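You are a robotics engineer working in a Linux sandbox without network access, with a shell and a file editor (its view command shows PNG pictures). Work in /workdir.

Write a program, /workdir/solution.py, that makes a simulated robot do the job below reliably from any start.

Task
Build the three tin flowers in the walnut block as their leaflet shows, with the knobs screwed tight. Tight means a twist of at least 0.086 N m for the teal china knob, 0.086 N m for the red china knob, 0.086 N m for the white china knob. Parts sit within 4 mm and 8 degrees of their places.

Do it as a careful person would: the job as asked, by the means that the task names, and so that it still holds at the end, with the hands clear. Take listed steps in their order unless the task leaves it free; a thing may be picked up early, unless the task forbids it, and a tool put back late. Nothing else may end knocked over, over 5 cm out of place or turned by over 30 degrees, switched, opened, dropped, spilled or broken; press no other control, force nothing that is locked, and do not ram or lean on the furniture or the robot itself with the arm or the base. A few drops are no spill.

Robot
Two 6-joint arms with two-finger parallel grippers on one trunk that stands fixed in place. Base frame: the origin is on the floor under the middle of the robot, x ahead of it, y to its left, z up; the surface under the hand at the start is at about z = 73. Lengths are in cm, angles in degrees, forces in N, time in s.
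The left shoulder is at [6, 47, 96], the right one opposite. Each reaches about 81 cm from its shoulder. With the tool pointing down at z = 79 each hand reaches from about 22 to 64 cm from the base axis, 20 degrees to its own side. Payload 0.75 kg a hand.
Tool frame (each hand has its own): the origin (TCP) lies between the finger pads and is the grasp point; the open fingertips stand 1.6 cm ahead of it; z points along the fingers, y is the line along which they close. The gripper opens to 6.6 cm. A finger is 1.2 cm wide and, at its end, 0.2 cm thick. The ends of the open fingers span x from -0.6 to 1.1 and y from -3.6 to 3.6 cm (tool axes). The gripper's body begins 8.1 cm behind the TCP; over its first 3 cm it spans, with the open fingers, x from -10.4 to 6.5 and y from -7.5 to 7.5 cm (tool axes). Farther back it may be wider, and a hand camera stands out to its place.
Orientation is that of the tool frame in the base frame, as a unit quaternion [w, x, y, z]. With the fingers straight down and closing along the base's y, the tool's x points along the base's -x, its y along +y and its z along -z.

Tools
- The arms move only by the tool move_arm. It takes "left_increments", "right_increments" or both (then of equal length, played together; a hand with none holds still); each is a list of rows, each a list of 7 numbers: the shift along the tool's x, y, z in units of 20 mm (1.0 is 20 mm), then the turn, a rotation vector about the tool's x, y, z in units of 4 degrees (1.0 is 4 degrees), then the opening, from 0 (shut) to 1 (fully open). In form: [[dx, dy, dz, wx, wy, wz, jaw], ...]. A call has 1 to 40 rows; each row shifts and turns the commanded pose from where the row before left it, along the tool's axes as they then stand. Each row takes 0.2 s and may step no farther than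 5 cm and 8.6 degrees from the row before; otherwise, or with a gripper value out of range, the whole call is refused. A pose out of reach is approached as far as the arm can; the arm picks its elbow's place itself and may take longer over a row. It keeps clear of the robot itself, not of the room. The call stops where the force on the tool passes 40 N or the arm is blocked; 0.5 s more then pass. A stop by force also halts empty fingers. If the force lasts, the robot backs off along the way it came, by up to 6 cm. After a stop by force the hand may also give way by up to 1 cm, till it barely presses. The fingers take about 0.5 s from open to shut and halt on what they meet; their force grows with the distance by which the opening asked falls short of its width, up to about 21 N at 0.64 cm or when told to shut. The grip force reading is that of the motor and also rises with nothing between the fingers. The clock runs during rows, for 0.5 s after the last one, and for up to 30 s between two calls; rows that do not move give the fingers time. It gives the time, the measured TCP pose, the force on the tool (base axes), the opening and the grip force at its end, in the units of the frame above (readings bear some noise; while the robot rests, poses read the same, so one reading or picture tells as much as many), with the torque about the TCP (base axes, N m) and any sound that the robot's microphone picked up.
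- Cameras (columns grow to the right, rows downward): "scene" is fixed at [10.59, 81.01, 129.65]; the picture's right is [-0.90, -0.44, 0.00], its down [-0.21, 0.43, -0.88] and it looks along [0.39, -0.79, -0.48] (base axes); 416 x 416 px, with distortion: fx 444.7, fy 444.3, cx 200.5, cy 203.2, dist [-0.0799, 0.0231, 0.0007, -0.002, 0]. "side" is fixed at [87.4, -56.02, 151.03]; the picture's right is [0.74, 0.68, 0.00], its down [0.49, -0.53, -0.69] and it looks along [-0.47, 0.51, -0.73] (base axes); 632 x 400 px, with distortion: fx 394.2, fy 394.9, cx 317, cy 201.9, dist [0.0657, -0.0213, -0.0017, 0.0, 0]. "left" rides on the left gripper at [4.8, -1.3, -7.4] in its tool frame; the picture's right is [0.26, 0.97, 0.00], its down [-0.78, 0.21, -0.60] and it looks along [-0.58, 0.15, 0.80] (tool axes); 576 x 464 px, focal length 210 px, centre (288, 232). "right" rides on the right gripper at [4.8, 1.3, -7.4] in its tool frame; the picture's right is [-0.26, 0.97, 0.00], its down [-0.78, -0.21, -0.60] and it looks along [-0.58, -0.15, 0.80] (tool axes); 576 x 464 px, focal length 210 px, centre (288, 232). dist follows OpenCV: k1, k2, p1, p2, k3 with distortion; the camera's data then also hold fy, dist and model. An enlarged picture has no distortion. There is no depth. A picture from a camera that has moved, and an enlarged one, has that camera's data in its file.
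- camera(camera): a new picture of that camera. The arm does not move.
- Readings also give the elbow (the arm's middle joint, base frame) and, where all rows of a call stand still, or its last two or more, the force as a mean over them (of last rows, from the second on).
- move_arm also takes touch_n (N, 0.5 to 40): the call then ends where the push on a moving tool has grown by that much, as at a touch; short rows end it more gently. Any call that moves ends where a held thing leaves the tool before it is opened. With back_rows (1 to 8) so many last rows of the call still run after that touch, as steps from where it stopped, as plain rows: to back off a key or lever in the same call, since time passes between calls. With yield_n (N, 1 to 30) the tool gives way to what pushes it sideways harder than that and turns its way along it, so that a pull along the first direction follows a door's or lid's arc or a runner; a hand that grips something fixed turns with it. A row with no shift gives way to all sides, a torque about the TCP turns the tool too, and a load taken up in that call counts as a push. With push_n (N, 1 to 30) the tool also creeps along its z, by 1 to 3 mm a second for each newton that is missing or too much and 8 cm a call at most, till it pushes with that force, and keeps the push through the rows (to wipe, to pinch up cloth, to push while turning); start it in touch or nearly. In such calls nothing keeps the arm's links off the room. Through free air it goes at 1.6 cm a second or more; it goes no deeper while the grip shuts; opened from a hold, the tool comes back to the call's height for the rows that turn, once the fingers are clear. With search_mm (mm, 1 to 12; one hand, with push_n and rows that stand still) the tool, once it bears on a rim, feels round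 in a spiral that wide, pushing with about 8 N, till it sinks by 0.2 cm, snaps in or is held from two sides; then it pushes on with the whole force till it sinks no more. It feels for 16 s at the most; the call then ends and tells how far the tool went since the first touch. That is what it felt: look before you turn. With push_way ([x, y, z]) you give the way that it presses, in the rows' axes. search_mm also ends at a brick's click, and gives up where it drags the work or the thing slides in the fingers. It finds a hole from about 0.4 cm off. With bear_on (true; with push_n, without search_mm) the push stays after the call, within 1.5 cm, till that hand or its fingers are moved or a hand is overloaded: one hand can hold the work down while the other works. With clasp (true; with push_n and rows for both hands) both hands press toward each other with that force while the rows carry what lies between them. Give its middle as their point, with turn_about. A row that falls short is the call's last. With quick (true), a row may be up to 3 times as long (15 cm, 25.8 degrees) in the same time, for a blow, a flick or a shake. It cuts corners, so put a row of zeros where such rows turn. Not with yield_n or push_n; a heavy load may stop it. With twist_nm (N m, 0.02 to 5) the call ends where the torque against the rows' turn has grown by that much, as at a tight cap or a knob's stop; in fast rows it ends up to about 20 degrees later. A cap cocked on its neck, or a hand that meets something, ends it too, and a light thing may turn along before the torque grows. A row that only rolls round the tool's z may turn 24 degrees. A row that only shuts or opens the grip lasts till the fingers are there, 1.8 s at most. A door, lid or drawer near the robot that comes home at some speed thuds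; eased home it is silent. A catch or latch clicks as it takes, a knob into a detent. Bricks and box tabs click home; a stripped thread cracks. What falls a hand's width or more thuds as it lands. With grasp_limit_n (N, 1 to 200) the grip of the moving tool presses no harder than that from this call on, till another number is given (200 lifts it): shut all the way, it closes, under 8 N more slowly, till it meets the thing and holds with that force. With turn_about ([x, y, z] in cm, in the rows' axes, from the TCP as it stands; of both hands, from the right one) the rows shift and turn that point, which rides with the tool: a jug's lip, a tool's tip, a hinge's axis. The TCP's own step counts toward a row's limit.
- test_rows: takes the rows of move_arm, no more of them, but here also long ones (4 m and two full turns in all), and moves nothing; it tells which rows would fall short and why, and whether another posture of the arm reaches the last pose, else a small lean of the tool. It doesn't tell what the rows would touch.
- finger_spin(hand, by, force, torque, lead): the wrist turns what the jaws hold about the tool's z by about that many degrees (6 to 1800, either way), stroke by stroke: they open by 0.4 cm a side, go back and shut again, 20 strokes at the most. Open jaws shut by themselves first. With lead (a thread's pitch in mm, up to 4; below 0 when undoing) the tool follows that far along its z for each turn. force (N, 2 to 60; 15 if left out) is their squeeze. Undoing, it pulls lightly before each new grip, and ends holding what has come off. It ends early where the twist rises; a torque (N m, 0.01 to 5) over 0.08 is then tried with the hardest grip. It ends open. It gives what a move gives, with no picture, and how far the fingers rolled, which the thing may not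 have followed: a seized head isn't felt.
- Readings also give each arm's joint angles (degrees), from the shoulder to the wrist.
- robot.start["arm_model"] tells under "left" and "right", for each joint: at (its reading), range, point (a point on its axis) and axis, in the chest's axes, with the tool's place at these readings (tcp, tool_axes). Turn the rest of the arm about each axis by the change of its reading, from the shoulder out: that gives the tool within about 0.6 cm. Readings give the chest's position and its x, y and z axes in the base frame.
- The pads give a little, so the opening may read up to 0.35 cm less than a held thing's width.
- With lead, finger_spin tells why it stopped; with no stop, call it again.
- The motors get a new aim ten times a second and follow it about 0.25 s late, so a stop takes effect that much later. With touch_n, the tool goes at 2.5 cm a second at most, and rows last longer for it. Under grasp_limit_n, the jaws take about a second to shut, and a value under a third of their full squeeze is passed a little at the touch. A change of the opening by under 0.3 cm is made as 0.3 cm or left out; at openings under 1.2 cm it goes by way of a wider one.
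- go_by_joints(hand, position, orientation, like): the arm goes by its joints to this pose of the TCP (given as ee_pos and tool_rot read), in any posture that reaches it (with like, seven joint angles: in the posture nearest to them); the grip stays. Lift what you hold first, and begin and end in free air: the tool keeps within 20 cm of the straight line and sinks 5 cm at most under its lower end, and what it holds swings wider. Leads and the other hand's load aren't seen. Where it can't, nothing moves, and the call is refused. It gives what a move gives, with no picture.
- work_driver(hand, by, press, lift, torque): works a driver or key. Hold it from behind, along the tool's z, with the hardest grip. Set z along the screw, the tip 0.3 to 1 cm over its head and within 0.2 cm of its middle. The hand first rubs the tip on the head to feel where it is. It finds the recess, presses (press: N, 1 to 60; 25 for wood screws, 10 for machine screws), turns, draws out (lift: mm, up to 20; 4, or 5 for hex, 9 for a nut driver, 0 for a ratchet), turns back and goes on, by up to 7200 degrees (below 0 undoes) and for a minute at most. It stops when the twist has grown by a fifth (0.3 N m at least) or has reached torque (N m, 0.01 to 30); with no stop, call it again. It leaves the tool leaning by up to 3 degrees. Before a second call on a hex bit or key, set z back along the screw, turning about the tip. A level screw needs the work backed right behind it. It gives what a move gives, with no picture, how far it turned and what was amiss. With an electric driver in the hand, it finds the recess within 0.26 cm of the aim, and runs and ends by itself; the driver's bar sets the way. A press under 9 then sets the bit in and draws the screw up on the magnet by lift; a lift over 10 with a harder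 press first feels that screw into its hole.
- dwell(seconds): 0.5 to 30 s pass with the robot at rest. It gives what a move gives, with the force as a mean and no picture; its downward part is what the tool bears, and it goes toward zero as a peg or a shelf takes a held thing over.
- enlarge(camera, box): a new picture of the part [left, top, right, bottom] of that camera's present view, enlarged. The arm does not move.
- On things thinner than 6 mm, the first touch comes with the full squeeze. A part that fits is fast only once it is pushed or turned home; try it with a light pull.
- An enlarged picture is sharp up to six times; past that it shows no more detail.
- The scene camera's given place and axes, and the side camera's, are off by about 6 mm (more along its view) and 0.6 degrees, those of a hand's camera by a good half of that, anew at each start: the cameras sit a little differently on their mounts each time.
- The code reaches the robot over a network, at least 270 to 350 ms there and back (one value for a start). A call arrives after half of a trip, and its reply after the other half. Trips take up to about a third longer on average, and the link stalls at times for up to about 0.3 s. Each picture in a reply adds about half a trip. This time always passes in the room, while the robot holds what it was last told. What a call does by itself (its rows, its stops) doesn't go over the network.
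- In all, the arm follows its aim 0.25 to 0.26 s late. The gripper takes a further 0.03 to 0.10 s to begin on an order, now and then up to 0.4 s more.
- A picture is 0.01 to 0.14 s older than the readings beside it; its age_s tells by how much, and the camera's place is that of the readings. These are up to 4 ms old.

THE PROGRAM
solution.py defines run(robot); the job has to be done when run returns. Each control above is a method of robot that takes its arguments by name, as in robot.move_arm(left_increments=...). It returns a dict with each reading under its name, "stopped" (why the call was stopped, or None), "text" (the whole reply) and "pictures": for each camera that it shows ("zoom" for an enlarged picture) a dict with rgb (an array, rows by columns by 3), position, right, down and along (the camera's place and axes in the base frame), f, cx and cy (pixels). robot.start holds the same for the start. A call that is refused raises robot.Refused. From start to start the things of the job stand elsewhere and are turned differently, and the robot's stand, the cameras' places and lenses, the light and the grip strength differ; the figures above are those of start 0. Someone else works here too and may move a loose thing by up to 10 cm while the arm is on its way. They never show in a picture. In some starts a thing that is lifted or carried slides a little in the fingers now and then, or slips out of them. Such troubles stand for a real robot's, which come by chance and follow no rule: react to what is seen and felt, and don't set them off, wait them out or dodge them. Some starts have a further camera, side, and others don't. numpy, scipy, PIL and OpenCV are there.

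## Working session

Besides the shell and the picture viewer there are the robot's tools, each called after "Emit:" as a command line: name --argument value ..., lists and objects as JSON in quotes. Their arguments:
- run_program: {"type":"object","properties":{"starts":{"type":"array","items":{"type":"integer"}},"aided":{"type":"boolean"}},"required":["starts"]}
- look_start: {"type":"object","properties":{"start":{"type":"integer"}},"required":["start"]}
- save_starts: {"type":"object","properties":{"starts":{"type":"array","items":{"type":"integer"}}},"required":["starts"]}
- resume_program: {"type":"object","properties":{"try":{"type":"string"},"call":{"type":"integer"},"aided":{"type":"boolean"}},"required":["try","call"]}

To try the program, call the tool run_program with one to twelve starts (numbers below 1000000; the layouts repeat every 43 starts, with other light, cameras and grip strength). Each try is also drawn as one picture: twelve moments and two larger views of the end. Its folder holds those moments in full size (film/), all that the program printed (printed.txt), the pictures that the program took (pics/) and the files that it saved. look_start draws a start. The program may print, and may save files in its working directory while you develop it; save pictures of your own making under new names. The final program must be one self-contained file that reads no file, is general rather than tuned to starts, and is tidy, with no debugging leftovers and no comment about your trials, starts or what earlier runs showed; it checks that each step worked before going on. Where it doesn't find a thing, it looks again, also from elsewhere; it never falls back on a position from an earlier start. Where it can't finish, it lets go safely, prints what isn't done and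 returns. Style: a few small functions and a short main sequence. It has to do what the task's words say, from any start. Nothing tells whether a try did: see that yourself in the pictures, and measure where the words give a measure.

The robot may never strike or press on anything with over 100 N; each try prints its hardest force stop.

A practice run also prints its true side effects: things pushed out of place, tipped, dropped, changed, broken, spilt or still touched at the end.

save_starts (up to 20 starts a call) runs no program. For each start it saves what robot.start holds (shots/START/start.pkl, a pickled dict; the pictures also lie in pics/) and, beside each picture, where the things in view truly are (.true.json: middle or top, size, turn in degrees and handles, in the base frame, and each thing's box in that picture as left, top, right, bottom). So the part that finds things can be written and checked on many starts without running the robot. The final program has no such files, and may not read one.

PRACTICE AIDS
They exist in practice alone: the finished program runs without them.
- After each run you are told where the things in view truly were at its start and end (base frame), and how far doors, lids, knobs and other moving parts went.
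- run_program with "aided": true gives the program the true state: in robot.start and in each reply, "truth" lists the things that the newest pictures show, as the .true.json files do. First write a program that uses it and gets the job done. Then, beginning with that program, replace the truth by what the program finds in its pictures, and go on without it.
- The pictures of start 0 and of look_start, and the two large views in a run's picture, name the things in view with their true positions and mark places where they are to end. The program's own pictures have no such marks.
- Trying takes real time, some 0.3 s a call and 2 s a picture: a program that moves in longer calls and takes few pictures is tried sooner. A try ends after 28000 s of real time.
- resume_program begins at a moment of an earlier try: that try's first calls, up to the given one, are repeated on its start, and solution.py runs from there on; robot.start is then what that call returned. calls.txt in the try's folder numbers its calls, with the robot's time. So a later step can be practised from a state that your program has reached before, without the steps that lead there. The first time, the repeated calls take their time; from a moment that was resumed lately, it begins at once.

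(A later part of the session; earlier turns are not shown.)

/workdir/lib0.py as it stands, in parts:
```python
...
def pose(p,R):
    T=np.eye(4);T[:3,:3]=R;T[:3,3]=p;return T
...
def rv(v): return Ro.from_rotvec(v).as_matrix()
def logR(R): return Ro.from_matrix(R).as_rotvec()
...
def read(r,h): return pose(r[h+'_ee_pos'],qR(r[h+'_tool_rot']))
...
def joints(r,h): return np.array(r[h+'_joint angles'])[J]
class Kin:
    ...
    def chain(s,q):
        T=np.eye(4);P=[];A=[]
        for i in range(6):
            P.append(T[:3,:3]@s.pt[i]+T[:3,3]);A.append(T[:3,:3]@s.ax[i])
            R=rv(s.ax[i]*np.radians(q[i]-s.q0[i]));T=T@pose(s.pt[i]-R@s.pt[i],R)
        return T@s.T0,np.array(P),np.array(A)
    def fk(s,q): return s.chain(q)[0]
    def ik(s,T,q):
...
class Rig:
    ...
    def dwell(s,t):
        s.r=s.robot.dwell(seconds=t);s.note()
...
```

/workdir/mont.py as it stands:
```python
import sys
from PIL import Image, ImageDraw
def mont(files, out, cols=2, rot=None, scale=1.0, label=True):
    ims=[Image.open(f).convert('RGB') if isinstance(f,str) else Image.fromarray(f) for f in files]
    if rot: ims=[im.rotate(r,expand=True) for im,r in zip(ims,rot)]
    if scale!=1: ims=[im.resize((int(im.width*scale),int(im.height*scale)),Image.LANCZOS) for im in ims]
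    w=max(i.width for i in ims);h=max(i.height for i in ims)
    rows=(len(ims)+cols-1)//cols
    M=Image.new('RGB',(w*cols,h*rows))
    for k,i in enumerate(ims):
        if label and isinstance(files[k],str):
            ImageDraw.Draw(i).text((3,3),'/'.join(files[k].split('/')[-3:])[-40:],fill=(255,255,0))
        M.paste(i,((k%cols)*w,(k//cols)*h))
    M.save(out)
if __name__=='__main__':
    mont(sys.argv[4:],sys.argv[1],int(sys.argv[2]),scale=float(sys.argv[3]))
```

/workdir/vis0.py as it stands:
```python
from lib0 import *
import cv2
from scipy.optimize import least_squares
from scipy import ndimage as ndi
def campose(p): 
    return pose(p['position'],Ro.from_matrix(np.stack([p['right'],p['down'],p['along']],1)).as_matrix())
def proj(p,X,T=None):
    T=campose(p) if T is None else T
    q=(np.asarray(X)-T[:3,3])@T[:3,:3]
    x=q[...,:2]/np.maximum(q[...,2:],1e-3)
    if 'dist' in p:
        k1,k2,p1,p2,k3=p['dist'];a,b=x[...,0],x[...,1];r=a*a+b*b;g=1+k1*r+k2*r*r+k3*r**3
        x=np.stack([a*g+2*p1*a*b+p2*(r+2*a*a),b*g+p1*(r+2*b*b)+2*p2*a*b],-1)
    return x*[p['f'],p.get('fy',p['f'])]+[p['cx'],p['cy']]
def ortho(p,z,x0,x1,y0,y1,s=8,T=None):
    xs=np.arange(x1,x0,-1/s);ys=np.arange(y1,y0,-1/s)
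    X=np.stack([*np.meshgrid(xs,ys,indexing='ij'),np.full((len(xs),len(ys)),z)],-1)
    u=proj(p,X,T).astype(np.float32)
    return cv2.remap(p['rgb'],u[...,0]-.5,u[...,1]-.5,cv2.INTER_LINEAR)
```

```bash
cd /workdir
cat > tmp/fitpose.py <<'EOF'
import sys; sys.path.insert(0,'/workdir')
from vis0 import *
import json
from mont import mont
run=sys.argv[1];s=int(run.split('start')[1])%43
D=pickle.load(open(run+'/log.pkl','rb'))
tr=json.load(open(f'shots/{s}/pics/000_scene.true.json'))['things']
blk=[t for t in tr if t['name']=='walnut block'][0];tall=[t for t in tr if t['name']=='tall stem'][0]
K={h:Kin(D['start'],h) for h in('left','right')}
V=[]
for e in D['log']:
    for h in('left','right'):
        if h in e['pics']:
            p=e['pics'][h];V.append(dict(h=h,p=p,q=joints(e['r'],h),T=campose(p),tool=read(e['r'],h),qc=K[h].ik(e['cmd'][h],joints(e['r'],h)),r=e['r']))
def finger_mask(h):
    return ndi.binary_dilation(np.median([v['p']['rgb'].max(2) for v in V if v['h']==h],0)<75,iterations=5)
FM={h:finger_mask(h) for h in K}
def rect(cx,cy,yaw,a,b,z,step=1.0,inset=0.4):
    c=np.array([[a,b],[-a,b],[-a,-b],[a,-b]]);X=[];Tn=[]
    R=rv([0,0,yaw])
    for i in range(4):
        A,B=c[i],c[(i+1)%4];L=np.linalg.norm(B-A);t=np.linspace(inset/L,1-inset/L,step[i%2])
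        X.append(np.c_[A+(B-A)*t[:,None],0*t]@R.T+[cx,cy,z]);Tn.append(np.tile(R@np.r_[(B-A)/L,0],(len(t),1)))
    return np.concatenate(X),np.concatenate(Tn)
myaw=np.radians(tall['yaw']+90)
mc=np.array(tall['centre'])+rv([0,0,myaw])@[-12,-24.5,0]
S0=np.array([mc[0],mc[1],myaw,16.5,36.7, blk['centre'][0],blk['centre'][1],np.radians(blk['yaw']),10.8,3.8, -20.3,52,48,-70,0.63])
def scene(S):
    parts=[rect(*S[:5],74.2,(30,60)),rect(*S[5:10],78.0,(24,10))]
    c=rv([0,0,S[2]])@[(S[10]+S[11])/2,(S[12]+S[13])/2,0]
    parts.append(rect(S[0]+c[0],S[1]+c[1],S[2],(S[11]-S[10])/2,(S[12]-S[13])/2,73.0,(30,40)))
    for k in(-1,0,1): parts.append(rect(S[5]+7.2*k*np.cos(S[7]),S[6]+7.2*k*np.sin(S[7]),S[7],S[14],S[14],78.0,(2,2),0.35))
    return np.concatenate([p[0] for p in parts]),np.concatenate([p[1] for p in parts]),np.concatenate([[i]*len(p[0]) for i,p in enumerate(parts)])
def search(v,T,S,w):
    X,Tn,lab=scene(S);p=v['p'];u=proj(p,X,T);d=proj(p,X+Tn*.01,T)-u;d/=np.linalg.norm(d,axis=1)[:,None]+1e-12
    n=np.c_[d[:,1],-d[:,0]]
    inn=proj(p,X+np.cross([0,0,1],Tn)*.01,T)-u;n*=-np.sign((inn*n).sum(1))[:,None]   # outward
    z=(X-T[:3,3])@T[:3,2]
    ok=(z>3)&(u[:,0]>4)&(u[:,0]<572)&(u[:,1]>4)&(u[:,1]<460)
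    ok[ok]=~FM[v['h']][u[ok,1].astype(int),u[ok,0].astype(int)]
    if w>4: ok&=lab<2
    idx=np.flatnonzero(ok)
    if not len(idx): return idx,u[:0],n[:0]
    t=np.arange(-w-3,w+3.01,.5);P=(u[idx,None]+n[idx,None]*t[None,:,None]-.5).astype('f4')
    im=p['rgb'].astype('f4');pr=cv2.remap(im,P[...,0],P[...,1],cv2.INTER_LINEAR,borderMode=cv2.BORDER_REPLICATE)
    g=np.linalg.norm(ndi.gaussian_filter1d(pr,1.2,axis=1,order=1),axis=2)
    a=np.roll(pr,5,1);b=np.roll(pr,-5,1)
    blue=lambda c:np.log((c[...,2]+5)/(c[...,1]+5));red=lambda c:np.log((c[...,0]+5)/(c[...,1]+5));grn=lambda c:-blue(c)-red(c)
    L=lab[idx,None]
    good=np.where(L==0,(blue(a)>-0.01)&(red(a)<-.02)&(blue(a)-blue(b)>.07),np.where(L==1,(red(a)>.08)&(blue(b)>-.01)&(red(b)<-0.02),np.where(L==2,(grn(a)>.15)&(grn(a)-grn(b)>.12),(b.sum(2)>2*a.sum(2))&(red(b)>.08))))
    g=g*good;g[:,:6]=0;g[:,-6:]=0
    k=g.argmax(1).clip(1,len(t)-2);r=np.arange(len(k));g0,g1,g2=g[r,k-1],g[r,k],g[r,k+1]
    m=(g1>1.5)&(g0>0)&(g2>0);off=t[k]+.25*(g0-g2)/(g0-2*g1+g2-1e-9)
    return idx[m],(u[idx]+n[idx]*off[:,None])[m],n[idx][m]
def tweak(T,x): return T@pose(x[3:],rv(x[:3]))
def truetool(v,c):
    return K[v['h']].fk(v['q']+c[:6])@np.linalg.inv(K[v['h']].fk(v['q']))
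def camT(v,C):
    c=C[:12] if v['h']=='left' else C[12:]
    return tweak(truetool(v,c)@v['T'],c[6:])
C=np.zeros(24);S=S0.copy()
sigC=np.tile([3]*6+[.008]*3+[.4]*3,2);sigS=np.array([2,2,.02,1,1,.02,.02,.003,.02,.02,3,9,3,9,.1])
for w in(25,16,10,6,4):
    M=[search(v,camT(v,C),S,w) for v in V]
    def res(x):
        X=scene(x[24:])[0]
        return np.concatenate([((proj(v['p'],X[m[0]],camT(v,x[:24]))-m[1])*m[2]).sum(1) for v,m in zip(V,M)]+[x[:24]/sigC,(x[24:]-S0)/sigS])
    r=least_squares(res,np.r_[C,S],loss='cauchy',f_scale=w/4,max_nfev=6,x_scale=np.r_[sigC,sigS]);C,S=r.x[:24],r.x[24:]
    print(w,len(r.fun),'med',np.median(np.abs(r.fun)))
print('L',C[:6],np.degrees(C[6:9]),C[9:12]);print('R',C[12:18],np.degrees(C[18:21]),C[21:]);print(S)
# free pose per picture
for v in V: v['Tt']=camT(v,C)
for it,w in enumerate((8,5,3,2,2)):
    for v in V:
        m=search(v,v['Tt'],S,w);v['m']=m;X=scene(S)[0][m[0]];T0=camT(v,C)
        f=lambda x:np.r_[((proj(v['p'],X,tweak(T0,x))-m[1])*m[2]).sum(1),x[:3]/.1,x[3:]/3]
        r=least_squares(f,v.get('x',np.zeros(6)),loss='cauchy',f_scale=w/6);v['x']=r.x;v['Tt']=tweak(T0,r.x);v['rms']=np.median(np.abs(r.fun));v['H']=r.jac.T@r.jac
    r=least_squares(lambda s:np.concatenate([((proj(v['p'],X[v['m'][0]],v['Tt'])-v['m'][1])*v['m'][2]).sum(1) for X in[scene(s)[0]] for v in V]+[(s-S0)/sigS]),S,loss='cauchy',f_scale=.5,max_nfev=5);S=r.x
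print(S)
for v in V[:30]:
    sd=np.sqrt(np.diag(np.linalg.inv(v['H'])))*.3
    print(v['h'][0],len(v['m'][0]),'%.2f'%v['rms'],'drot',np.degrees(v['x'][:3]),'dpos',v['x'][3:],'sd',np.degrees(sd[:3].max()).round(2),sd[3:].max().round(2))
pickle.dump(dict(V=[{k:(x if k!='p' else {a:b for a,b in x.items() if a!='rgb'}) for k,x in v.items()} for v in V],S=S,C=C,X=scene(S)[0],start={'arm_model':D['start']['arm_model']}),open(run+'/fit.pkl','wb'))
ims=[]
for v in V[:6]:
    im=v['p']['rgb'].copy()
    for a in proj(v['p'],scene(S)[0],v['Tt']):
        if np.abs(a).max()<1e4: cv2.circle(im,(int(a[0]),int(a[1])),1,(255,0,0),-1)
    for a in v['m'][1]: cv2.circle(im,(int(a[0]),int(a[1])),1,(255,255,0),-1)
    ims.append(im)
mont(ims,'tmp/a.png',3)
EOF
time python3 tmp/fitpose.py runs/005_start3
```

```text
25 6573 med 1.2531656153532449
16 6581 med 1.027470519189024
10 6289 med 0.5105617788621286
6 6006 med 0.36930188102176387
4 7477 med 0.3781162563692847
L [ 1.22  0.24 -0.08 -2.97 -0.23 -0.76] [ 0.15 -0.23 -0.1 ] [-0.32 -0.17 -0.1 ]
R [ 0.73  0.3  -0.46 -1.59  0.46  1.06] [ 0.04 -0.13 -0.05] [-0.1  -0.03 -0.07]
[ 44.09   0.14   0.    16.41  36.81  47.5   -0.    -1.57  10.8    3.8  -20.3   51.98  48.11 -69.1    0.63]
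[ 44.09   0.12   0.    16.41  36.8   47.5    0.04  -1.57  10.8    3.83 -21.03  52.82  48.95 -69.92   0.64]
l 48 0.10 drot [ 0.52 -0.21 -0.52] dpos [0.29 0.02 0.17] sd 0.25 0.18
r 75 0.12 drot [-0.68  0.04 -0.15] dpos [ 0.06 -0.5  -0.4 ] sd 0.12 0.08
l 90 0.18 drot [-0.25 -0.04 -0.12] dpos [ 0.03 -0.23  0.06] sd 0.1 0.06
r 85 0.15 drot [-0.41 -0.2  -0.54] dpos [ 0.42 -0.14 -0.65] sd 0.1 0.07
l 98 0.19 drot [-0.02 -0.41 -0.29] dpos [ 0.55 -0.31  0.57] sd 0.13 0.08
r 62 0.13 drot [ 1.3  -1.29 -0.05] dpos [ 1.25  1.12 -0.27] sd 0.14 0.09
l 166 0.12 drot [-0.2   0.13 -0.07] dpos [-0.08 -0.12 -0.04] sd 0.05 0.03
r 78 0.14 drot [ 0.85 -0.18 -0.16] dpos [ 0.51  0.65 -1.01] sd 0.09 0.06
l 75 0.16 drot [-0.4  -0.69 -0.64] dpos [ 0.64 -0.46  0.11] sd 0.2 0.13
r 172 0.12 drot [0.06 0.25 0.16] dpos [-0.28  0.08 -0.03] sd 0.04 0.04
l 137 0.17 drot [-0.21  0.03 -0.01] dpos [-0.05 -0.08 -0.07] sd 0.08 0.06
r 141 0.07 drot [-0.01  0.1   0.04] dpos [-0.12 -0.02  0.07] sd 0.06 0.05
l 179 0.09 drot [-0.26  0.27 -0.01] dpos [-0.18 -0.23 -0.17] sd 0.06 0.05
r 63 0.16 drot [-0.8  -0.66 -0.24] dpos [ 0.5 -0.5 -0.3] sd 0.16 0.08
l 70 0.09 drot [ 2.15 -0.14 -0.67] dpos [0.5  1.11 0.77] sd 0.09 0.05
r 72 0.09 drot [-0.49  0.02 -0.06] dpos [-0.03 -0.31 -0.26] sd 0.1 0.07
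l 88 0.12 drot [ 0.04 -0.19 -0.3 ] dpos [ 0.17 -0.12  0.17] sd 0.11 0.07
r 70 0.08 drot [-0.31 -0.47 -0.17] dpos [ 0.33 -0.2  -0.42] sd 0.07 0.06
l 129 0.09 drot [-0.19  0.14 -0.02] dpos [-0.05 -0.14 -0.07] sd 0.05 0.04
r 110 0.15 drot [-0.11  0.08  0.09] dpos [-0.11 -0.06 -0.08] sd 0.06 0.05
l 64 0.15 drot [-0.87 -0.37 -0.32] dpos [ 0.24 -0.68 -0.01] sd 0.19 0.13
r 97 0.23 drot [-0.18 -0.51 -0.61] dpos [ 0.72 -0.06 -0.46] sd 0.09 0.06
l 70 0.08 drot [-0.35  0.24 -0.01] dpos [-0.12 -0.44  0.85] sd 0.33 0.22
r 97 0.13 drot [-0.33 -0.22 -0.07] dpos [ 0.11 -0.19 -0.08] sd 0.06 0.04
l 54 0.11 drot [ 0.17 -0.55 -0.5 ] dpos [ 0.45 -0.14  0.1 ] sd 0.22 0.13
r 56 0.08 drot [-1.32 -0.41 -0.65] dpos [ 2.45 -0.29  1.74] sd 0.13 0.07
l 107 0.10 drot [-0.24  0.1  -0.04] dpos [-0.11 -0.14  0.  ] sd 0.08 0.06
r 55 0.07 drot [-0.07 -0.22 -0.15] dpos [-0.06  0.01 -0.86] sd 0.18 0.15
l 86 0.15 drot [-0.26 -0.7  -0.84] dpos [ 0.45 -0.43  0.1 ] sd 0.33 0.25
r 61 0.07 drot [-0.39  0.24  0.04] dpos [-0.09 -0.25 -0.09] sd 0.12 0.1
real	0m19.280s
user	0m20.678s
sys	0m0.242s
```

View /workdir/tmp/a.png

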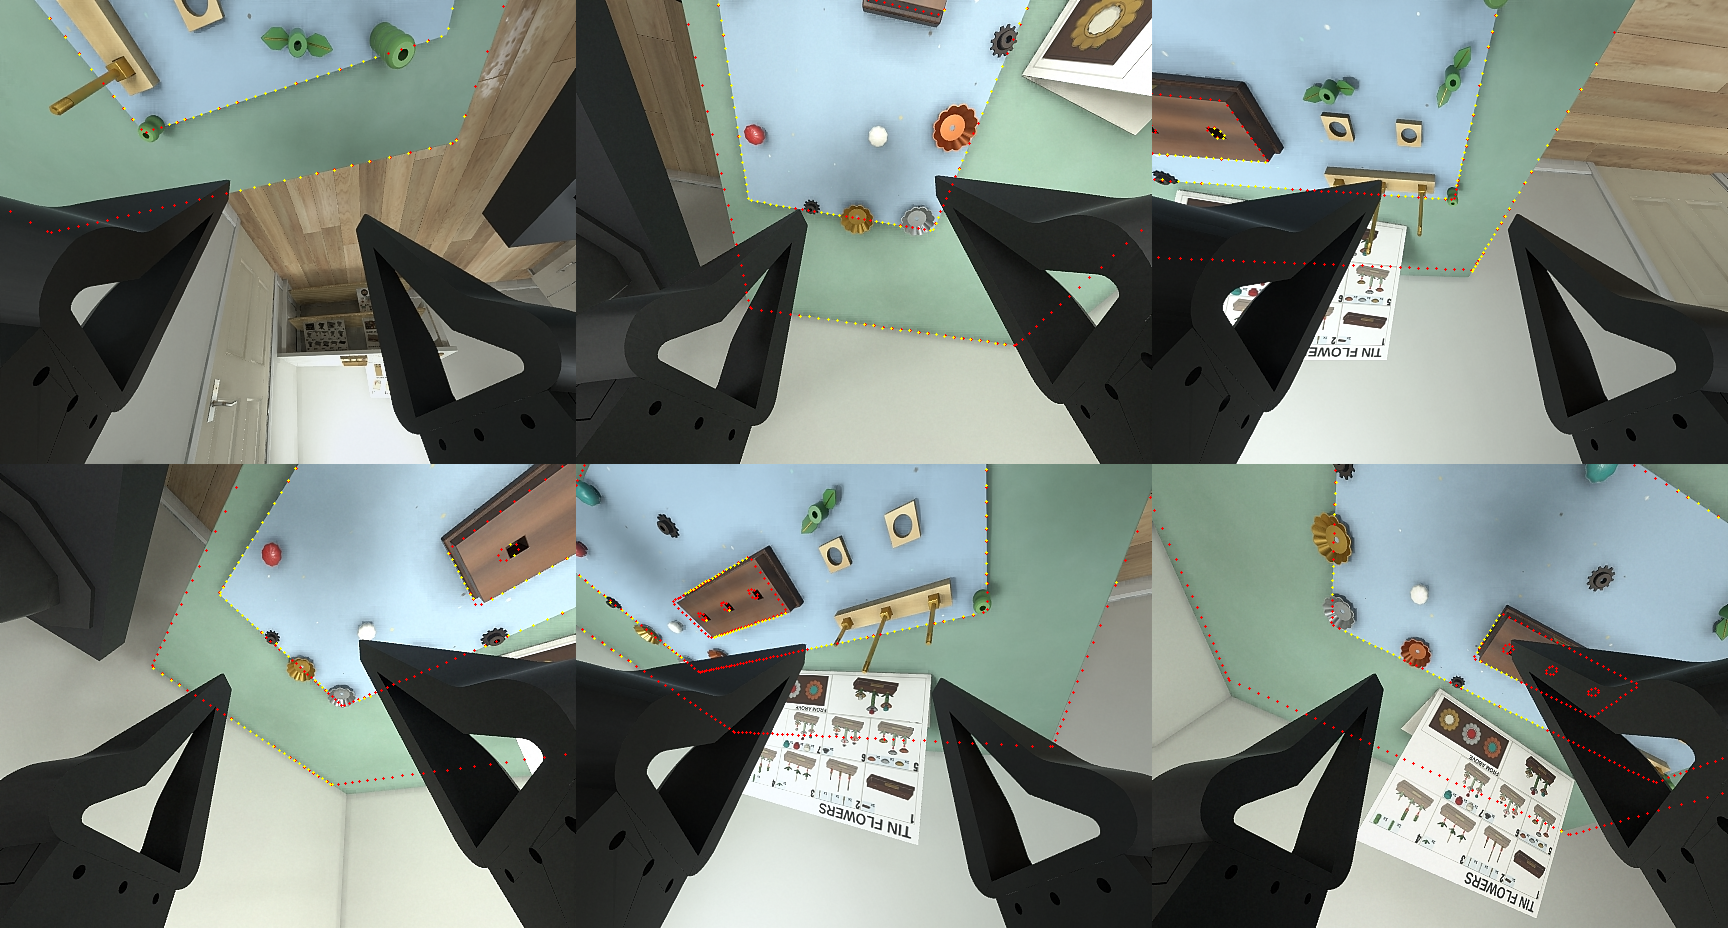

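```bash
cd /workdir && python3 - <<'EOF'
import re
s=open('tmp/fitpose.py').read()
s=s.replace("""    return np.concatenate([p[0] for p in parts])""","""    parts.append(rect(*S[5:8],S[15],S[16],74.2,(24,10)))
    return np.concatenate([p[0] for p in parts])""")
s=s.replace("-20.3,52,48,-70,0.63])","-20.6,52,48.5,-70,0.63,11.2,4.2])").replace("3,9,3,9,.1])","3,9,3,9,.1,.1,.1])")
s=s.replace("""    if w>4: ok&=lab<2
""","""    out=-np.cross([0,0,1],Tn);side=((T[:3,3]-X)*out).sum(1)/(T[2,3]-X[:,2])
    ok&=np.where(lab==1,side<-.2,np.where(lab==6,side>.02,True))
    ok&=np.where((lab>=3)&(lab<6),side>0.05,True)
    if w>6: ok&=(lab<3)|(lab==6)
    lab=np.where(lab==6,1,lab)
""")
s=s.replace("(grn(a)>.15)&(grn(a)-grn(b)>.12)","(grn(a)>.12)&(grn(a)-grn(b)>.10)&(red(a)<-.08)").replace("(red(a)>.08)&(blue(b)>-.01)","(red(a)>.0)&(a.sum(2)<.8*b.sum(2))&(blue(b)>-.01)")
s=s.replace("for w in(25,16,10,6,4):","for w in(25,16,16,10,10,6,4,3):")
open('tmp/fitpose.py','w').write(s)
EOF
python3 tmp/fitpose.py runs/005_start2 | head -14; python3 tmp/fitpose.py runs/005_start3
```

```text
25 8707 med 1.1507977327613084
16 8815 med 0.4177039512654203
16 8980 med 0.2451022773118829
10 8947 med 0.22558993612693884
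10 8932 med 0.22428922275797517
6 9202 med 0.20724894118508472
4 9172 med 0.19355873128890966
3 9088 med 0.17728638284701465
L [-0.3  -0.31  0.16  1.1   0.68  2.28] [ 0.19  0.07 -0.  ] [0.28 0.18 0.59]
R [-0.26 -0.22  0.13  0.54  0.77  4.89] [-0.14 -0.23  0.05] [-0.02 -0.48 -0.09]
[ 38.61  -4.91   0.01  16.45  36.91  42.08  -4.91  -1.56  10.8    3.77 -21.48  60.7   49.16 -69.68   0.62  11.07   4.12]
[ 38.6   -4.91   0.01  16.45  36.92  42.08  -4.91  -1.56  10.78   3.77 -21.48  60.67  49.14 -69.7    0.62  11.08   4.12]
l 36 0.10 drot [ 2.67 -0.86 -0.75] dpos [1.08 1.22 0.38] sd 0.23 0.14
r 119 0.10 drot [ 0.1  -0.04 -0.  ] dpos [0.02 0.04 0.02] sd 0.05 0.04
25 9292 med 2.585175563036859
16 8984 med 0.5543298963021113
16 9256 med 0.3472028200708357
10 9106 med 0.157304630790586
10 9159 med 0.14807614023498855
6 9325 med 0.14033079839240328
4 9182 med 0.1389508605577806
3 9110 med 0.1373730143280607
L [ 1.07  0.12 -0.15 -3.04  0.06 -0.83] [-0.09 -0.18 -0.1 ] [-0.38 -0.4  -0.18]
R [ 0.41  0.12 -0.38 -1.46  0.63  0.63] [-0.06 -0.17  0.09] [-0.18 -0.16 -0.18]
[ 44.03   0.08   0.    16.45  37.05  47.63   0.06  -1.57  10.66   3.67 -21.37  60.57  49.43 -69.47   0.75  11.21   4.24]
[ 44.03   0.08   0.    16.45  37.05  47.64   0.06  -1.57  10.67   3.67 -21.37  60.56  49.43 -69.49   0.75  11.21   4.23]
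l 50 0.05 drot [0.13 0.18 0.02] dpos [-0.08  0.06  0.02] sd 0.14 0.1
r 85 0.09 drot [-0.13 -0.04 -0.07] dpos [ 0.06 -0.06 -0.03] sd 0.06 0.05
l 100 0.11 drot [-0.06  0.05  0.05] dpos [-0.05 -0.02  0.02] sd 0.05 0.04
r 117 0.08 drot [ 0.05 -0.06 -0.05] dpos [ 0.02  0.05 -0.03] sd 0.04 0.03
l 118 0.11 drot [ 0.04 -0.07 -0.02] dpos [0.02 0.03 0.02] sd 0.08 0.05
r 107 0.07 drot [-0.04  0.03  0.08] dpos [-0.   -0.01 -0.04] sd 0.04 0.03
l 190 0.09 drot [ 0.    0.07 -0.01] dpos [-0.04  0.01  0.03] sd 0.04 0.02
r 117 0.09 drot [ 0.03 -0.02 -0.02] dpos [0.06 0.04 0.04] sd 0.04 0.03
l 75 0.06 drot [-0.13 -0.24 -0.12] dpos [ 0.17 -0.1  -0.  ] sd 0.11 0.09
r 203 0.08 drot [-0.05  0.16  0.05] dpos [-0.12 -0.01 -0.05] sd 0.04 0.03
l 157 0.09 drot [-0.06 -0.04 -0.02] dpos [ 0.03 -0.04  0.01] sd 0.05 0.04
r 183 0.08 drot [-0.    0.1  -0.03] dpos [-0.06 -0.05  0.  ] sd 0.04 0.04
l 149 0.08 drot [ 0.03  0.01 -0.01] dpos [-0.    0.01 -0.  ] sd 0.05 0.04
r 83 0.08 drot [-0.17 -0.04 -0.03] dpos [ 0.02 -0.09 -0.02] sd 0.04 0.04
l 124 0.09 drot [0.03 0.08 0.03] dpos [-0.07  0.04  0.03] sd 0.04 0.03
r 82 0.08 drot [-0.   -0.14 -0.02] dpos [0.08 0.03 0.  ] sd 0.06 0.04
l 99 0.10 drot [-0.06 -0.07 -0.02] dpos [ 0.04 -0.02 -0.01] sd 0.06 0.04
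r 85 0.07 drot [-0.08 -0.08 -0.05] dpos [ 0.05 -0.05  0.01] sd 0.05 0.04
l 135 0.06 drot [0.02 0.05 0.01] dpos [-0.01  0.01 -0.03] sd 0.03 0.02
r 150 0.08 drot [ 0.02 -0.12 -0.02] dpos [ 0.12  0.   -0.  ] sd 0.02 0.02
l 75 0.08 drot [-0.14 -0.15 -0.05] dpos [ 0.07 -0.08  0.04] sd 0.07 0.05
r 140 0.10 drot [ 0.06 -0.07 -0.04] dpos [ 0.05  0.03 -0.01] sd 0.03 0.03
l 77 0.06 drot [-0.04 -0.18 -0.04] dpos [ 0.07  0.   -0.04] sd 0.13 0.1
r 106 0.08 drot [ 0.05 -0.08 -0.06] dpos [0.07 0.01 0.06] sd 0.05 0.03
l 55 0.06 drot [-0.05 -0.13 -0.1 ] dpos [ 0.11 -0.04 -0.01] sd 0.11 0.08
r 89 0.11 drot [-0.12  0.07  0.02] dpos [-0.03 -0.13  0.12] sd 0.07 0.04
l 110 0.07 drot [-0.01 -0.09 -0.03] dpos [ 0.09 -0.    0.03] sd 0.05 0.04
r 72 0.07 drot [-0.03 -0.05 -0.03] dpos [ 0.03 -0.02 -0.05] sd 0.06 0.05
l 107 0.11 drot [-0.08  0.16  0.07] dpos [-0.12 -0.07 -0.04] sd 0.09 0.07
r 107 0.08 drot [-0.01 -0.07 -0.06] dpos [ 0.06  0.01 -0.02] sd 0.02 0.02
```

```bash
cd /workdir && cat > tmp/ext.py <<'EOF'
import sys; sys.path.insert(0,'/workdir')
from vis0 import *
for run in('runs/005_start3','runs/005_start2'):
    D=pickle.load(open(run+'/fit.pkl','rb'));X=D['X']
    for h in('left','right'):
        K=Kin(D['start'],h);V=[v for v in D['V'] if v['h']==h and np.abs(v['x'][:3]).max()<.008]
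        for v in V:
            F,P,A=K.chain(v['q']);v['F']=F
            # gravity torque of rough link masses
            pts=[(P[1]+P[2])/2,(P[2]+P[4])/2,P[4],P[4]+.55*(F[:3,3]-P[4])];ms=[.8,.9,.3,.9];first=[1,2,3,5]
            v['g']=np.array([sum(m*np.cross(p-P[j],[0,0,-.098])@A[j] for p,m,f in zip(pts,ms,first) if f>=j) for j in range(6)])
            v['e']=v['qc']-v['q']
        g0=np.mean([v['g'] for v in V],0);e0=np.mean([v['e'] for v in V],0)
        def fit(name,ug,ue,us):
            def res(c):
                out=[]
                for v in V:
                    dq=c[:6]+ug*c[12:18]*(v['g']-g0)+ue*c[18:24]*np.tanh((v['e']-e0)/.15)+us*c[24:30]*(v['q']-45)/57
                    T=K.fk(v['q']+dq)@np.linalg.inv(v['F'])@v['T']@pose(c[9:12],rv(c[6:9]))
                    d=np.linalg.inv(v['Tt'])@T;d=np.r_[logR(d[:3,:3]),d[:3,3]]
                    v['d']=d
                    out.append(np.linalg.cholesky(v['H']).T@d)
                return np.r_[np.concatenate(out),c*.01]
            r=least_squares(res,np.zeros(30));res(r.x);d=np.array([v['d'] for v in V])
            print(run[-6:],h[0],name,len(V),'chi %.3f'%np.sqrt(np.mean(r.fun**2)),'rot %.3f pos %.3f'%(np.degrees(np.median(np.linalg.norm(d[:,:3],axis=1))),np.median(np.linalg.norm(d[:,3:],axis=1))),'off',r.x[:6],'cam',r.x[9:12],*(['g',r.x[12:18]] if ug else []),*(['e',r.x[18:24]] if ue else []),*(['s',r.x[24:]] if us else []))
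        fit('off',0,0,0);fit('grav',1,0,0);fit('back',0,1,0);fit('scale',0,0,1);fit('g+b',1,1,0)
EOF
python3 tmp/ext.py
```

```text
start3 l off 40 chi 0.473 rot 0.086 pos 0.057 off [ 1.07  0.13 -0.16 -3.04  0.06 -1.3 ] cam [-0.42 -0.4  -0.18]
start3 l grav 40 chi 0.469 rot 0.092 pos 0.057 off [ 1.08  0.15 -0.18 -3.04  0.08 -0.28] cam [-0.32 -0.4  -0.19] g [ 0.   -0.   -0.01 -0.01 -0.01 15.59]
start3 l back 40 chi 0.463 rot 0.086 pos 0.056 off [ 1.08  0.13 -0.17 -3.05  0.08 -1.86] cam [-0.47 -0.4  -0.18] e [ 0.01  0.    0.   -0.   -0.   -0.01]
start3 l scale 40 chi 0.469 rot 0.090 pos 0.057 off [ 1.08  0.16 -0.22 -3.04  0.09 -0.18] cam [-0.31 -0.41 -0.19] s [ 0.01  0.02  0.03 -0.    0.01 -0.  ]
start3 l g+b 40 chi 0.460 rot 0.089 pos 0.056 off [ 1.08  0.16 -0.2  -3.05  0.09 -0.65] cam [-0.36 -0.4  -0.19] g [ 0.   -0.   -0.01 -0.02 -0.01  8.44] e [ 0.01  0.    0.   -0.   -0.   -0.01]
start3 r off 40 chi 0.662 rot 0.100 pos 0.066 off [ 0.41  0.13 -0.42 -1.46  0.65 -6.14] cam [ 0.44 -0.16 -0.16]
start3 r grav 40 chi 0.612 rot 0.093 pos 0.060 off [ 0.4   0.15 -0.5  -1.45  0.73 -2.92] cam [ 0.15 -0.2  -0.16] g [  0.    -0.01  -0.01   0.09   0.03 -27.82]
start3 r back 40 chi 0.627 rot 0.098 pos 0.069 off [ 0.41  0.15 -0.45 -1.47  0.67 -8.54] cam [ 0.66 -0.14 -0.16] e [-0.01 -0.    0.01  0.01  0.    0.01]
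start3 r scale 40 chi 0.604 rot 0.089 pos 0.066 off [ 0.41  0.12 -0.52 -1.53  0.75 -1.57] cam [ 0.03 -0.21 -0.15] s [ 0.06 -0.05  0.02 -0.09 -0.01  0.02]
start3 r g+b 40 chi 0.574 rot 0.089 pos 0.064 off [ 0.4   0.17 -0.52 -1.46  0.74 -4.8 ] cam [ 0.32 -0.2  -0.16] g [ -0.    -0.01  -0.     0.11   0.04 -25.48] e [-0.    0.01  0.01  0.01  0.01  0.01]
start2 l off 31 chi 0.921 rot 0.202 pos 0.126 off [-0.31 -0.31  0.17  1.11  0.67  2.19] cam [0.28 0.2  0.6 ]
start2 l grav 31 chi 0.909 rot 0.203 pos 0.126 off [-0.3  -0.29  0.13  1.11  0.71 -0.38] cam [0.09 0.18 0.59] g [ 0.   -0.   -0.02  0.07 -0.02 20.93]
start2 l back 31 chi 0.847 rot 0.212 pos 0.117 off [-0.3  -0.29  0.21  1.1   0.62  5.13] cam [0.52 0.24 0.59] e [-0.02 -0.02 -0.02  0.    0.    0.05]
start2 l scale 31 chi 0.890 rot 0.200 pos 0.132 off [-0.3  -0.38  0.2   1.07  0.71  0.59] cam [0.15 0.18 0.62] s [ 0.07 -0.07 -0.04 -0.06 -0.01  0.04]
start2 l g+b 31 chi 0.835 rot 0.203 pos 0.118 off [-0.3  -0.3   0.17  1.11  0.68  3.14] cam [0.37 0.21 0.6 ] g [ -0.    -0.    -0.03   0.11   0.04 -25.49] e [-0.02 -0.02 -0.02  0.01 -0.    0.05]
start2 r off 39 chi 0.761 rot 0.111 pos 0.082 off [-0.25 -0.23  0.14  0.53  0.77  0.45] cam [ 0.4  -0.47 -0.07]
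start2 r grav 39 chi 0.713 rot 0.111 pos 0.080 off [-0.23 -0.19  0.2   0.52  0.67  1.66] cam [ 0.28 -0.42 -0.13] g [-0.    0.   -0.01 -0.15 -0.12 21.53]
start2 r back 39 chi 0.749 rot 0.110 pos 0.082 off [-0.26 -0.23  0.14  0.54  0.77 -0.42] cam [ 0.48 -0.46 -0.07] e [-0.   -0.    0.   -0.   -0.01  0.01]
start2 r scale 39 chi 0.690 rot 0.113 pos 0.083 off [-0.22 -0.17  0.23  0.64  0.55  1.25] cam [ 0.32 -0.4  -0.13] s [-0.04  0.07  0.04  0.16  0.12 -0.02]
start2 r g+b 39 chi 0.693 rot 0.112 pos 0.079 off [-0.24 -0.2   0.22  0.52  0.66  0.17] cam [ 0.43 -0.41 -0.12] g [ 0.    0.01  0.01 -0.17 -0.13  4.67] e [-0.01 -0.    0.   -0.01 -0.01  0.  ]
```

```bash
cd /workdir
cat > tmp/an2.py <<'EOF'
import sys; sys.path.insert(0,'/workdir')
from lib0 import *
for run in('runs/005_start3','runs/005_start2'):
  D=pickle.load(open(run+'/log.pkl','rb'))
  for h in('left','right'):
    K=Kin(D['start'],h);E=[];Tq=[];Q=[];R=[]
    for e in D['log']:
        r=e['r'];q=K.ik(read(r,h),joints(r,h));q[3:]=(q[3:]+joints(r,h)[3:])/2;qc=K.ik(e['cmd'][h],q);F,P,A=K.chain(q)
        tau=np.cross(A,F[:3,3]-P)/100@r[h+'_force']+A@r[h+'_torque']
        E.append(qc-q);Tq.append(tau);Q.append(q);R.append(np.linalg.norm(F[:2,3]-P[0,:2]))
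    E,Tq,Q,R=map(np.array,(E,Tq,Q,R));dQ=np.diff(Q,axis=0,prepend=Q[:1])
    print(run,h)
    for j in range(6):
        A=np.c_[E[:,j],np.ones(len(E)),R-45];c=np.linalg.lstsq(A,Tq[:,j],rcond=None)[0]
        s='  j%d tau=%.2f*e %+.2f %+.3f*(r-45) sd %.2f |'%(j,*c,np.std(A@c-Tq[:,j]))
        for nm,m in(('small',(np.abs(dQ[:,j])>.1)&(np.abs(dQ[:,j])<1)),('big',np.abs(dQ[:,j])>3)):
            for sg in(1,-1):
                k=m&(dQ[:,j]*sg>0)
                if k.sum()>2:
                    cc=np.polyfit(R[k]-45,E[k,j],1);s+=' %s%+d: %.2f%+.3f sd%.2f tau%.2f'%(nm,sg,cc[1],cc[0],np.std(np.polyval(cc,R[k]-45)-E[k,j]),Tq[k,j].mean())
        print(s)
EOF
python3 tmp/an2.py
```

```text
runs/005_start3 left
  j0 tau=-1.12*e +0.18 -0.009*(r-45) sd 0.53 | small+1: 0.16+0.022 sd0.04 tau-0.42 small-1: -0.16-0.003 sd0.04 tau0.36 big+1: 0.22-0.007 sd0.15 tau-0.21 big-1: -0.02-0.010 sd0.13 tau0.60
  j1 tau=0.31*e +0.69 -0.000*(r-45) sd 1.54 | small+1: 0.71-0.016 sd0.20 tau1.95 small-1: -1.26-0.007 sd0.61 tau0.30 big+1: 0.62-0.027 sd0.16 tau1.30 big-1: -1.35-0.037 sd0.18 tau0.28
  j2 tau=-9.26*e -0.08 +0.182*(r-45) sd 1.90 | small+1: 0.40+0.029 sd0.14 tau-4.73 small-1: -0.47-0.019 sd0.16 tau4.84 big+1: 0.33+0.008 sd0.27 tau-4.23 big-1: -0.34+0.016 sd0.24 tau4.99
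  j3 tau=0.03*e -0.02 -0.009*(r-45) sd 0.20 | big+1: -0.37+0.022 sd0.19 tau-0.12 big-1: -0.61+0.009 sd0.21 tau-0.02
  j4 tau=5.36*e +0.14 +0.232*(r-45) sd 2.21 | small+1: 0.27-0.041 sd0.08 tau2.05 small-1: -0.14-0.098 sd0.07 tau-2.86 big+1: 0.06-0.017 sd0.22 tau1.81 big-1: -0.31-0.018 sd0.24 tau-2.82
  j5 tau=-0.07*e +0.00 -0.004*(r-45) sd 0.04 | small+1: 0.19-0.060 sd0.06 tau-0.04 small-1: -0.20-0.031 sd0.11 tau0.02 big+1: 0.47-0.016 sd0.23 tau-0.03 big-1: 0.13-0.024 sd0.20 tau0.01
runs/005_start3 right
  j0 tau=-1.49*e +0.13 +0.013*(r-45) sd 0.38 | small+1: 0.27+0.007 sd0.08 tau-0.30 small-1: -0.06-0.029 sd0.05 tau0.39 big+1: 0.30+0.004 sd0.10 tau-0.52 big-1: 0.05+0.004 sd0.13 tau0.11
  j1 tau=0.12*e +0.47 +0.019*(r-45) sd 1.31 | small+1: 0.55+0.007 sd0.12 tau0.96 small-1: -1.28-0.039 sd0.62 tau0.33 big+1: 0.38-0.047 sd0.54 tau1.25 big-1: -1.15-0.031 sd0.49 tau-0.03
  j2 tau=-4.38*e +0.92 +0.327*(r-45) sd 3.08 | small+1: 0.40+0.112 sd0.38 tau-3.62 small-1: -0.29+0.014 sd0.21 tau4.20 big+1: 0.27+0.008 sd0.24 tau-3.53 big-1: -0.05+0.092 sd0.93 tau4.53
  j3 tau=-0.33*e -0.12 -0.008*(r-45) sd 0.20 | small+1: -0.65+0.009 sd0.22 tau0.21 big+1: -0.40+0.008 sd0.22 tau0.09 big-1: -0.63+0.002 sd0.21 tau0.12
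  j4 tau=2.64*e +0.73 +0.202*(r-45) sd 2.20 | small+1: 0.11-0.021 sd0.08 tau2.39 small-1: -0.29-0.069 sd0.25 tau-1.46 big+1: -0.15-0.059 sd0.43 tau2.05 big-1: -0.19+0.011 sd0.27 tau-1.43
  j5 tau=-0.08*e +0.02 +0.000*(r-45) sd 0.03 | small+1: 0.58-0.015 sd0.04 tau-0.04 small-1: 0.14+0.004 sd0.05 tau0.03 big+1: 0.41-0.002 sd0.23 tau-0.03 big-1: -0.05-0.010 sd0.26 tau0.01
runs/005_start2 left
  j0 tau=-0.56*e +0.20 -0.003*(r-45) sd 0.53 | small+1: 0.27-0.010 sd0.05 tau-0.29 small-1: -0.06+0.004 sd0.08 tau0.37 big+1: 0.36-0.002 sd0.12 tau-0.26 big-1: 0.08-0.008 sd0.14 tau0.71
  j1 tau=0.37*e +0.81 +0.015*(r-45) sd 1.56 | small+1: 0.83-0.070 sd0.13 tau1.93 small-1: -1.46-0.041 sd0.17 tau-0.29 big+1: 0.64-0.030 sd0.13 tau1.75 big-1: -1.35-0.040 sd0.20 tau0.27
  j2 tau=-8.21*e -0.06 +0.161*(r-45) sd 2.17 | small+1: 0.39+0.017 sd0.23 tau-4.22 small-1: -0.46-0.012 sd0.22 tau4.65 big+1: 0.36+0.008 sd0.24 tau-3.96 big-1: -0.58+0.006 sd0.29 tau5.73
  j3 tau=-0.04*e -0.06 -0.005*(r-45) sd 0.22 | big+1: -0.56+0.013 sd0.21 tau-0.16 big-1: -0.78+0.012 sd0.18 tau0.03
  j4 tau=5.01*e +0.47 +0.209*(r-45) sd 2.23 | small+1: 0.17-0.013 sd0.16 tau2.30 small-1: -0.24-0.004 sd0.10 tau-2.87 big+1: 0.06-0.009 sd0.22 tau2.11 big-1: -0.53-0.033 sd0.24 tau-2.59
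  j5 tau=-0.06*e +0.01 -0.002*(r-45) sd 0.04 | small+1: 0.35-0.011 sd0.05 tau-0.04 small-1: 0.08-0.018 sd0.06 tau0.02 big+1: 0.58-0.008 sd0.17 tau-0.01 big-1: 0.24-0.023 sd0.27 tau0.00
runs/005_start2 right
  j0 tau=-0.83*e -0.12 +0.016*(r-45) sd 0.42 | small+1: 0.08+0.026 sd0.05 tau-0.26 small-1: -0.14-0.020 sd0.04 tau0.27 big+1: 0.01-0.004 sd0.14 tau-0.53 big-1: 0.01+0.017 sd0.12 tau-0.02
  j1 tau=0.39*e +0.75 +0.055*(r-45) sd 1.65 | small+1: 0.53-0.045 sd0.31 tau1.59 small-1: -1.53-0.090 sd0.58 tau0.15 big+1: 0.38-0.041 sd0.29 tau1.66 big-1: -1.31-0.040 sd0.50 tau-0.18
  j2 tau=-7.13*e +0.82 +0.348*(r-45) sd 2.55 | small+1: 0.50+0.048 sd0.18 tau-4.43 small-1: -0.44+0.040 sd0.39 tau5.19 big+1: 0.27+0.002 sd0.30 tau-4.01 big-1: -0.36+0.057 sd0.51 tau5.63
  j3 tau=-0.38*e +0.01 -0.012*(r-45) sd 0.20 | big+1: 0.01-0.001 sd0.24 tau0.08 big-1: -0.20+0.006 sd0.21 tau0.14
  j4 tau=4.38*e +0.28 +0.223*(r-45) sd 2.30 | small+1: 0.26-0.008 sd0.24 tau2.65 small-1: -0.14-0.061 sd0.13 tau-2.15 big+1: 0.22-0.032 sd0.30 tau2.59 big-1: -0.13-0.002 sd0.28 tau-1.63
  j5 tau=-0.07*e -0.01 +0.002*(r-45) sd 0.04 | small+1: 0.16+0.062 sd0.05 tau-0.03 small-1: -0.14+0.013 sd0.07 tau0.03 big+1: 0.09+0.001 sd0.26 tau-0.03 big-1: -0.24+0.007 sd0.28 tau0.01
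```

```bash
mkdir -p /workdir/src && cd /workdir && cat > src/a_base.py <<'EOF'
import cv2
import numpy as np
from scipy import ndimage
from scipy.spatial.transform import Rotation

UP = np.array([0.0, 0.0, 1.0])


# ---------------------------------------------------------------- geometry

def turn(vector):
    """Rotation matrix of a rotation vector given in degrees."""
    return cv2.Rodrigues(np.radians(np.asarray(vector, float)))[0]


def turn_of(matrix):
    return np.degrees(Rotation.from_matrix(matrix).as_rotvec())


def frame(position=(0, 0, 0), rotation=np.eye(3)):
    pose = np.eye(4)
    pose[:3, :3], pose[:3, 3] = rotation, position
    return pose


def inverse(pose):
    return frame(-pose[:3, :3].T @ pose[:3, 3], pose[:3, :3].T)


def apply(pose, points):
    return np.asarray(points) @ pose[:3, :3].T + pose[:3, 3]


def shifted(pose, shift):
    return frame(pose[:3, 3] + shift, pose[:3, :3])


def yawed(angle):
    return turn([0, 0, angle])


def pointing(heading, lean=0.0):
    """Tool orientation: fingers down, then leant toward the heading, with the camera behind them."""
    return yawed(heading) @ turn([0, 180 - lean, 0])


def heading_of(vector):
    return np.degrees(np.arctan2(vector[1], vector[0]))


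def wrap(angle, period=360.0):
    return (angle + period / 2) % period - period / 2


def unit(vector):
    return vector / (np.linalg.norm(vector, axis=-1, keepdims=True) + 1e-12)


def between(start, end, step=3.0, angle=7.0):
    """Evenly spaced poses after start, up to end."""
    shift, twist = end[:3, 3] - start[:3, 3], turn_of(start[:3, :3].T @ end[:3, :3])
    count = int(max(np.linalg.norm(shift) / step, np.linalg.norm(twist) / angle)) + 1
    return [frame(start[:3, 3] + shift * s, start[:3, :3] @ turn(twist * s)) for s in np.arange(1, count + 1) / count]
EOF
cat > tmp/armtest.py <<'EOF'
exec(open('/workdir/src/a_base.py').read())
import pickle
JOINTS=[0,1,3,4,5,6]
class Arm:
    def __init__(self, robot, side):
        self.robot, self.side = robot, side
        m = robot.start["arm_model"][side]
        chest = np.array(robot.start["chest position"])
        self.zero = np.array(m["at"])[JOINTS]
        self.points = np.array(m["point"])[JOINTS] + chest
        self.axes = unit(np.array(m["axis"])[JOINTS])
        self.home = frame(m["tcp"] + chest, Rotation.from_matrix(np.transpose(m["tool_axes"])).as_matrix())
        self.offset=np.zeros(6); self.jaw=1.0
        self.lead=np.array([[-.15,-1.35,-.42,-.12,-.2,-.15],[.2,.65,.42,.12,.2,.15]])
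        self.read(robot.start)
    def chain(self,q):
        pose, P, A = np.eye(4), [], []
        for p,a,d in zip(self.points,self.axes,q-self.zero):
            P.append(apply(pose,p));A.append(pose[:3,:3]@a)
            R=turn(a*d);pose=pose@frame(p-R@p,R)
        pose=pose@self.home;A=np.array(A)
        return pose,np.r_[np.radians(np.cross(A,pose[:3,3]-np.array(P))).T,A.T]
    def fk(self,q): return self.chain(q)[0]
    def ik(self,T,q):
        q=np.array(q,float)
        for _ in range(40):
            F,J=self.chain(q);e=np.r_[T[:3,3]-F[:3,3],turn_of(T[:3,:3]@F[:3,:3].T)]
            if np.abs(e).max()<1e-4: break
            d=np.linalg.solve(J.T@J+1e-5*np.eye(6),J.T@e);q+=d/max(1,np.abs(d).max()/15)
        return q
    def read(self,r):
        self.r=r;s=self.side
        q=np.array(r[s+'_joint angles'])[JOINTS];F,J=self.chain(q);w,x,y,z=r[s+'_tool_rot']
        e=np.r_[r[s+'_ee_pos']-F[:3,3],turn_of(Rotation.from_quat([x,y,z,w]).as_matrix()@F[:3,:3].T)]
        W=np.array([.012]*3+[.05]*3)**-2
        self.q=q+np.linalg.solve(J.T@(W[:,None]*J)+np.eye(6)/.035**2,J.T@(W*e))
    def jump(self,T):
        q=self.ik(T,self.q)
        x,y,z,w=Rotation.from_matrix(T[:3,:3]).as_quat()
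        r=self.robot.go_by_joints(hand=self.side,position=T[:3,3].tolist(),orientation=[w,x,y,z],like=np.insert(q,2,0).tolist())
        self.aim=q;self.read(r);self.way=np.zeros(6)
    def sag(self,q):
        return np.array([0,-.035*(np.linalg.norm((self.fk(q)[:3,3]-self.points[0])[:2])-45),0,0,0,0])
    def rows(self,aims):
        out=[];A=self.fk(self.aim)
        for q in aims:
            B=self.fk(q);D=inverse(A)@B;out.append([*(D[:3,3]/2),*(turn_of(D[:3,:3])/4),self.jaw]);A=B
        self.aim=aims[-1]
        return np.array(out).tolist()
    def leads(self,way): return np.where(way>0,self.lead[1],np.where(way<0,self.lead[0],self.lead.mean(0)))
    def plan(self,T,step=3.,hold=1,relax=0.,tol=.03):
        q=self.q;aims=[];last=self.q.copy();way=np.zeros(6)
        for P in between(self.fk(self.q),T,step,5.5):
            q=self.ik(P,q);m=np.abs(q-last)>tol;way[m]=np.sign(q-last)[m];last[m]=q[m]
            aims.append(q+self.sag(q)+self.leads(way))
        self.goal,self.way,self.q0=q,way,self.q
        aims+=[aims[-1]]*hold
        if relax: aims.append(q+self.sag(q)+(1-relax)*self.leads(way)+relax*self.lead.mean(0))
        return self.rows(aims)
    def learn(self,gain):
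        for j in np.flatnonzero(self.way):
            self.lead[int(self.way[j]>0),j]+=gain*np.clip(self.goal[j]-self.q[j],-.4,.4)
def both(robot,arms,rows):
    n=max(map(len,rows))
    r=robot.move_arm(**{a.side+'_increments':x+[[0]*6+[a.jaw]]*(n-len(x)) for a,x in zip(arms,rows)})
    for a in arms: a.read(r)
    return r
EOF
cat > solution.py <<'EOF'
exec(open('/workdir/tmp/armtest.py').read())
np.set_printoptions(precision=2,suppress=True,linewidth=200)
SURVEY=[(30,15,104,0,0),(42,17,102,-40,-10),(47,22,100,10,5),(45,36,102,0,-10),(30,40,104,30,-15),(37,30,94,-80,10),(34,22,95,80,-10),(40,32,103,-150,-5),(44,14,92,-30,20),(27,24,96,-20,-22)]
def run(robot):
    arms=[Arm(robot,'left'),Arm(robot,'right')];log=[];rng=np.random.default_rng(0)
    def P(s,x,y,z,h,l): return frame([x,s*y,z],pointing(s*h,l))
    for a,s in zip(arms,(1,-1)): a.jump(P(s,*SURVEY[0]))
    for v in SURVEY:
        r=both(robot,arms,[a.rows([a.aim]*0+[a.ik(T,a.aim) for T in between(a.fk(a.aim),P(s,*v))])+[[0]*6+[1]]*2 for a,s in zip(arms,(1,-1))])
        if r['stopped']: print(r['stopped'])
        for a in arms: log.append(dict(side=a.side,q=a.q,r=dict(r),pic=robot.camera(camera=a.side)['pictures'][a.side]))
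    pickle.dump(dict(start=dict(robot.start),log=log),open('survey.pkl','wb'))
    for hold,relax in((1,0),(2,.6),(3,1.)):
      print('== hold',hold,'relax',relax)
      for i in range(7):
        T=[P(s,rng.uniform(32,40),rng.uniform(12,20),rng.uniform(88,94),rng.uniform(-40,40),0) for s in(1,-1)]
        out=[[],[]]
        for k in range(4):
            r=both(robot,arms,[a.plan(t,hold=hold,relax=relax) for a,t in zip(arms,T)])
            for a,t,o in zip(arms,T,out):
                a.learn(.4 if k==0 else .7);o.append(a.fk(a.q)[:3,3]-t[:3,3])
            if k==1 and i<2: print('   dq',arms[0].q-arms[0].goal,arms[0].way)
        r=robot.dwell(seconds=2)
        for a,t,o in zip(arms,T,out): a.read(r);o.append(a.fk(a.q)[:3,3]-t[:3,3])
        print(*[np.linalg.norm(o,axis=1) for o in out])
      print(arms[0].lead,arms[1].lead,sep='\n')
EOF
```

```text
(no output)
```

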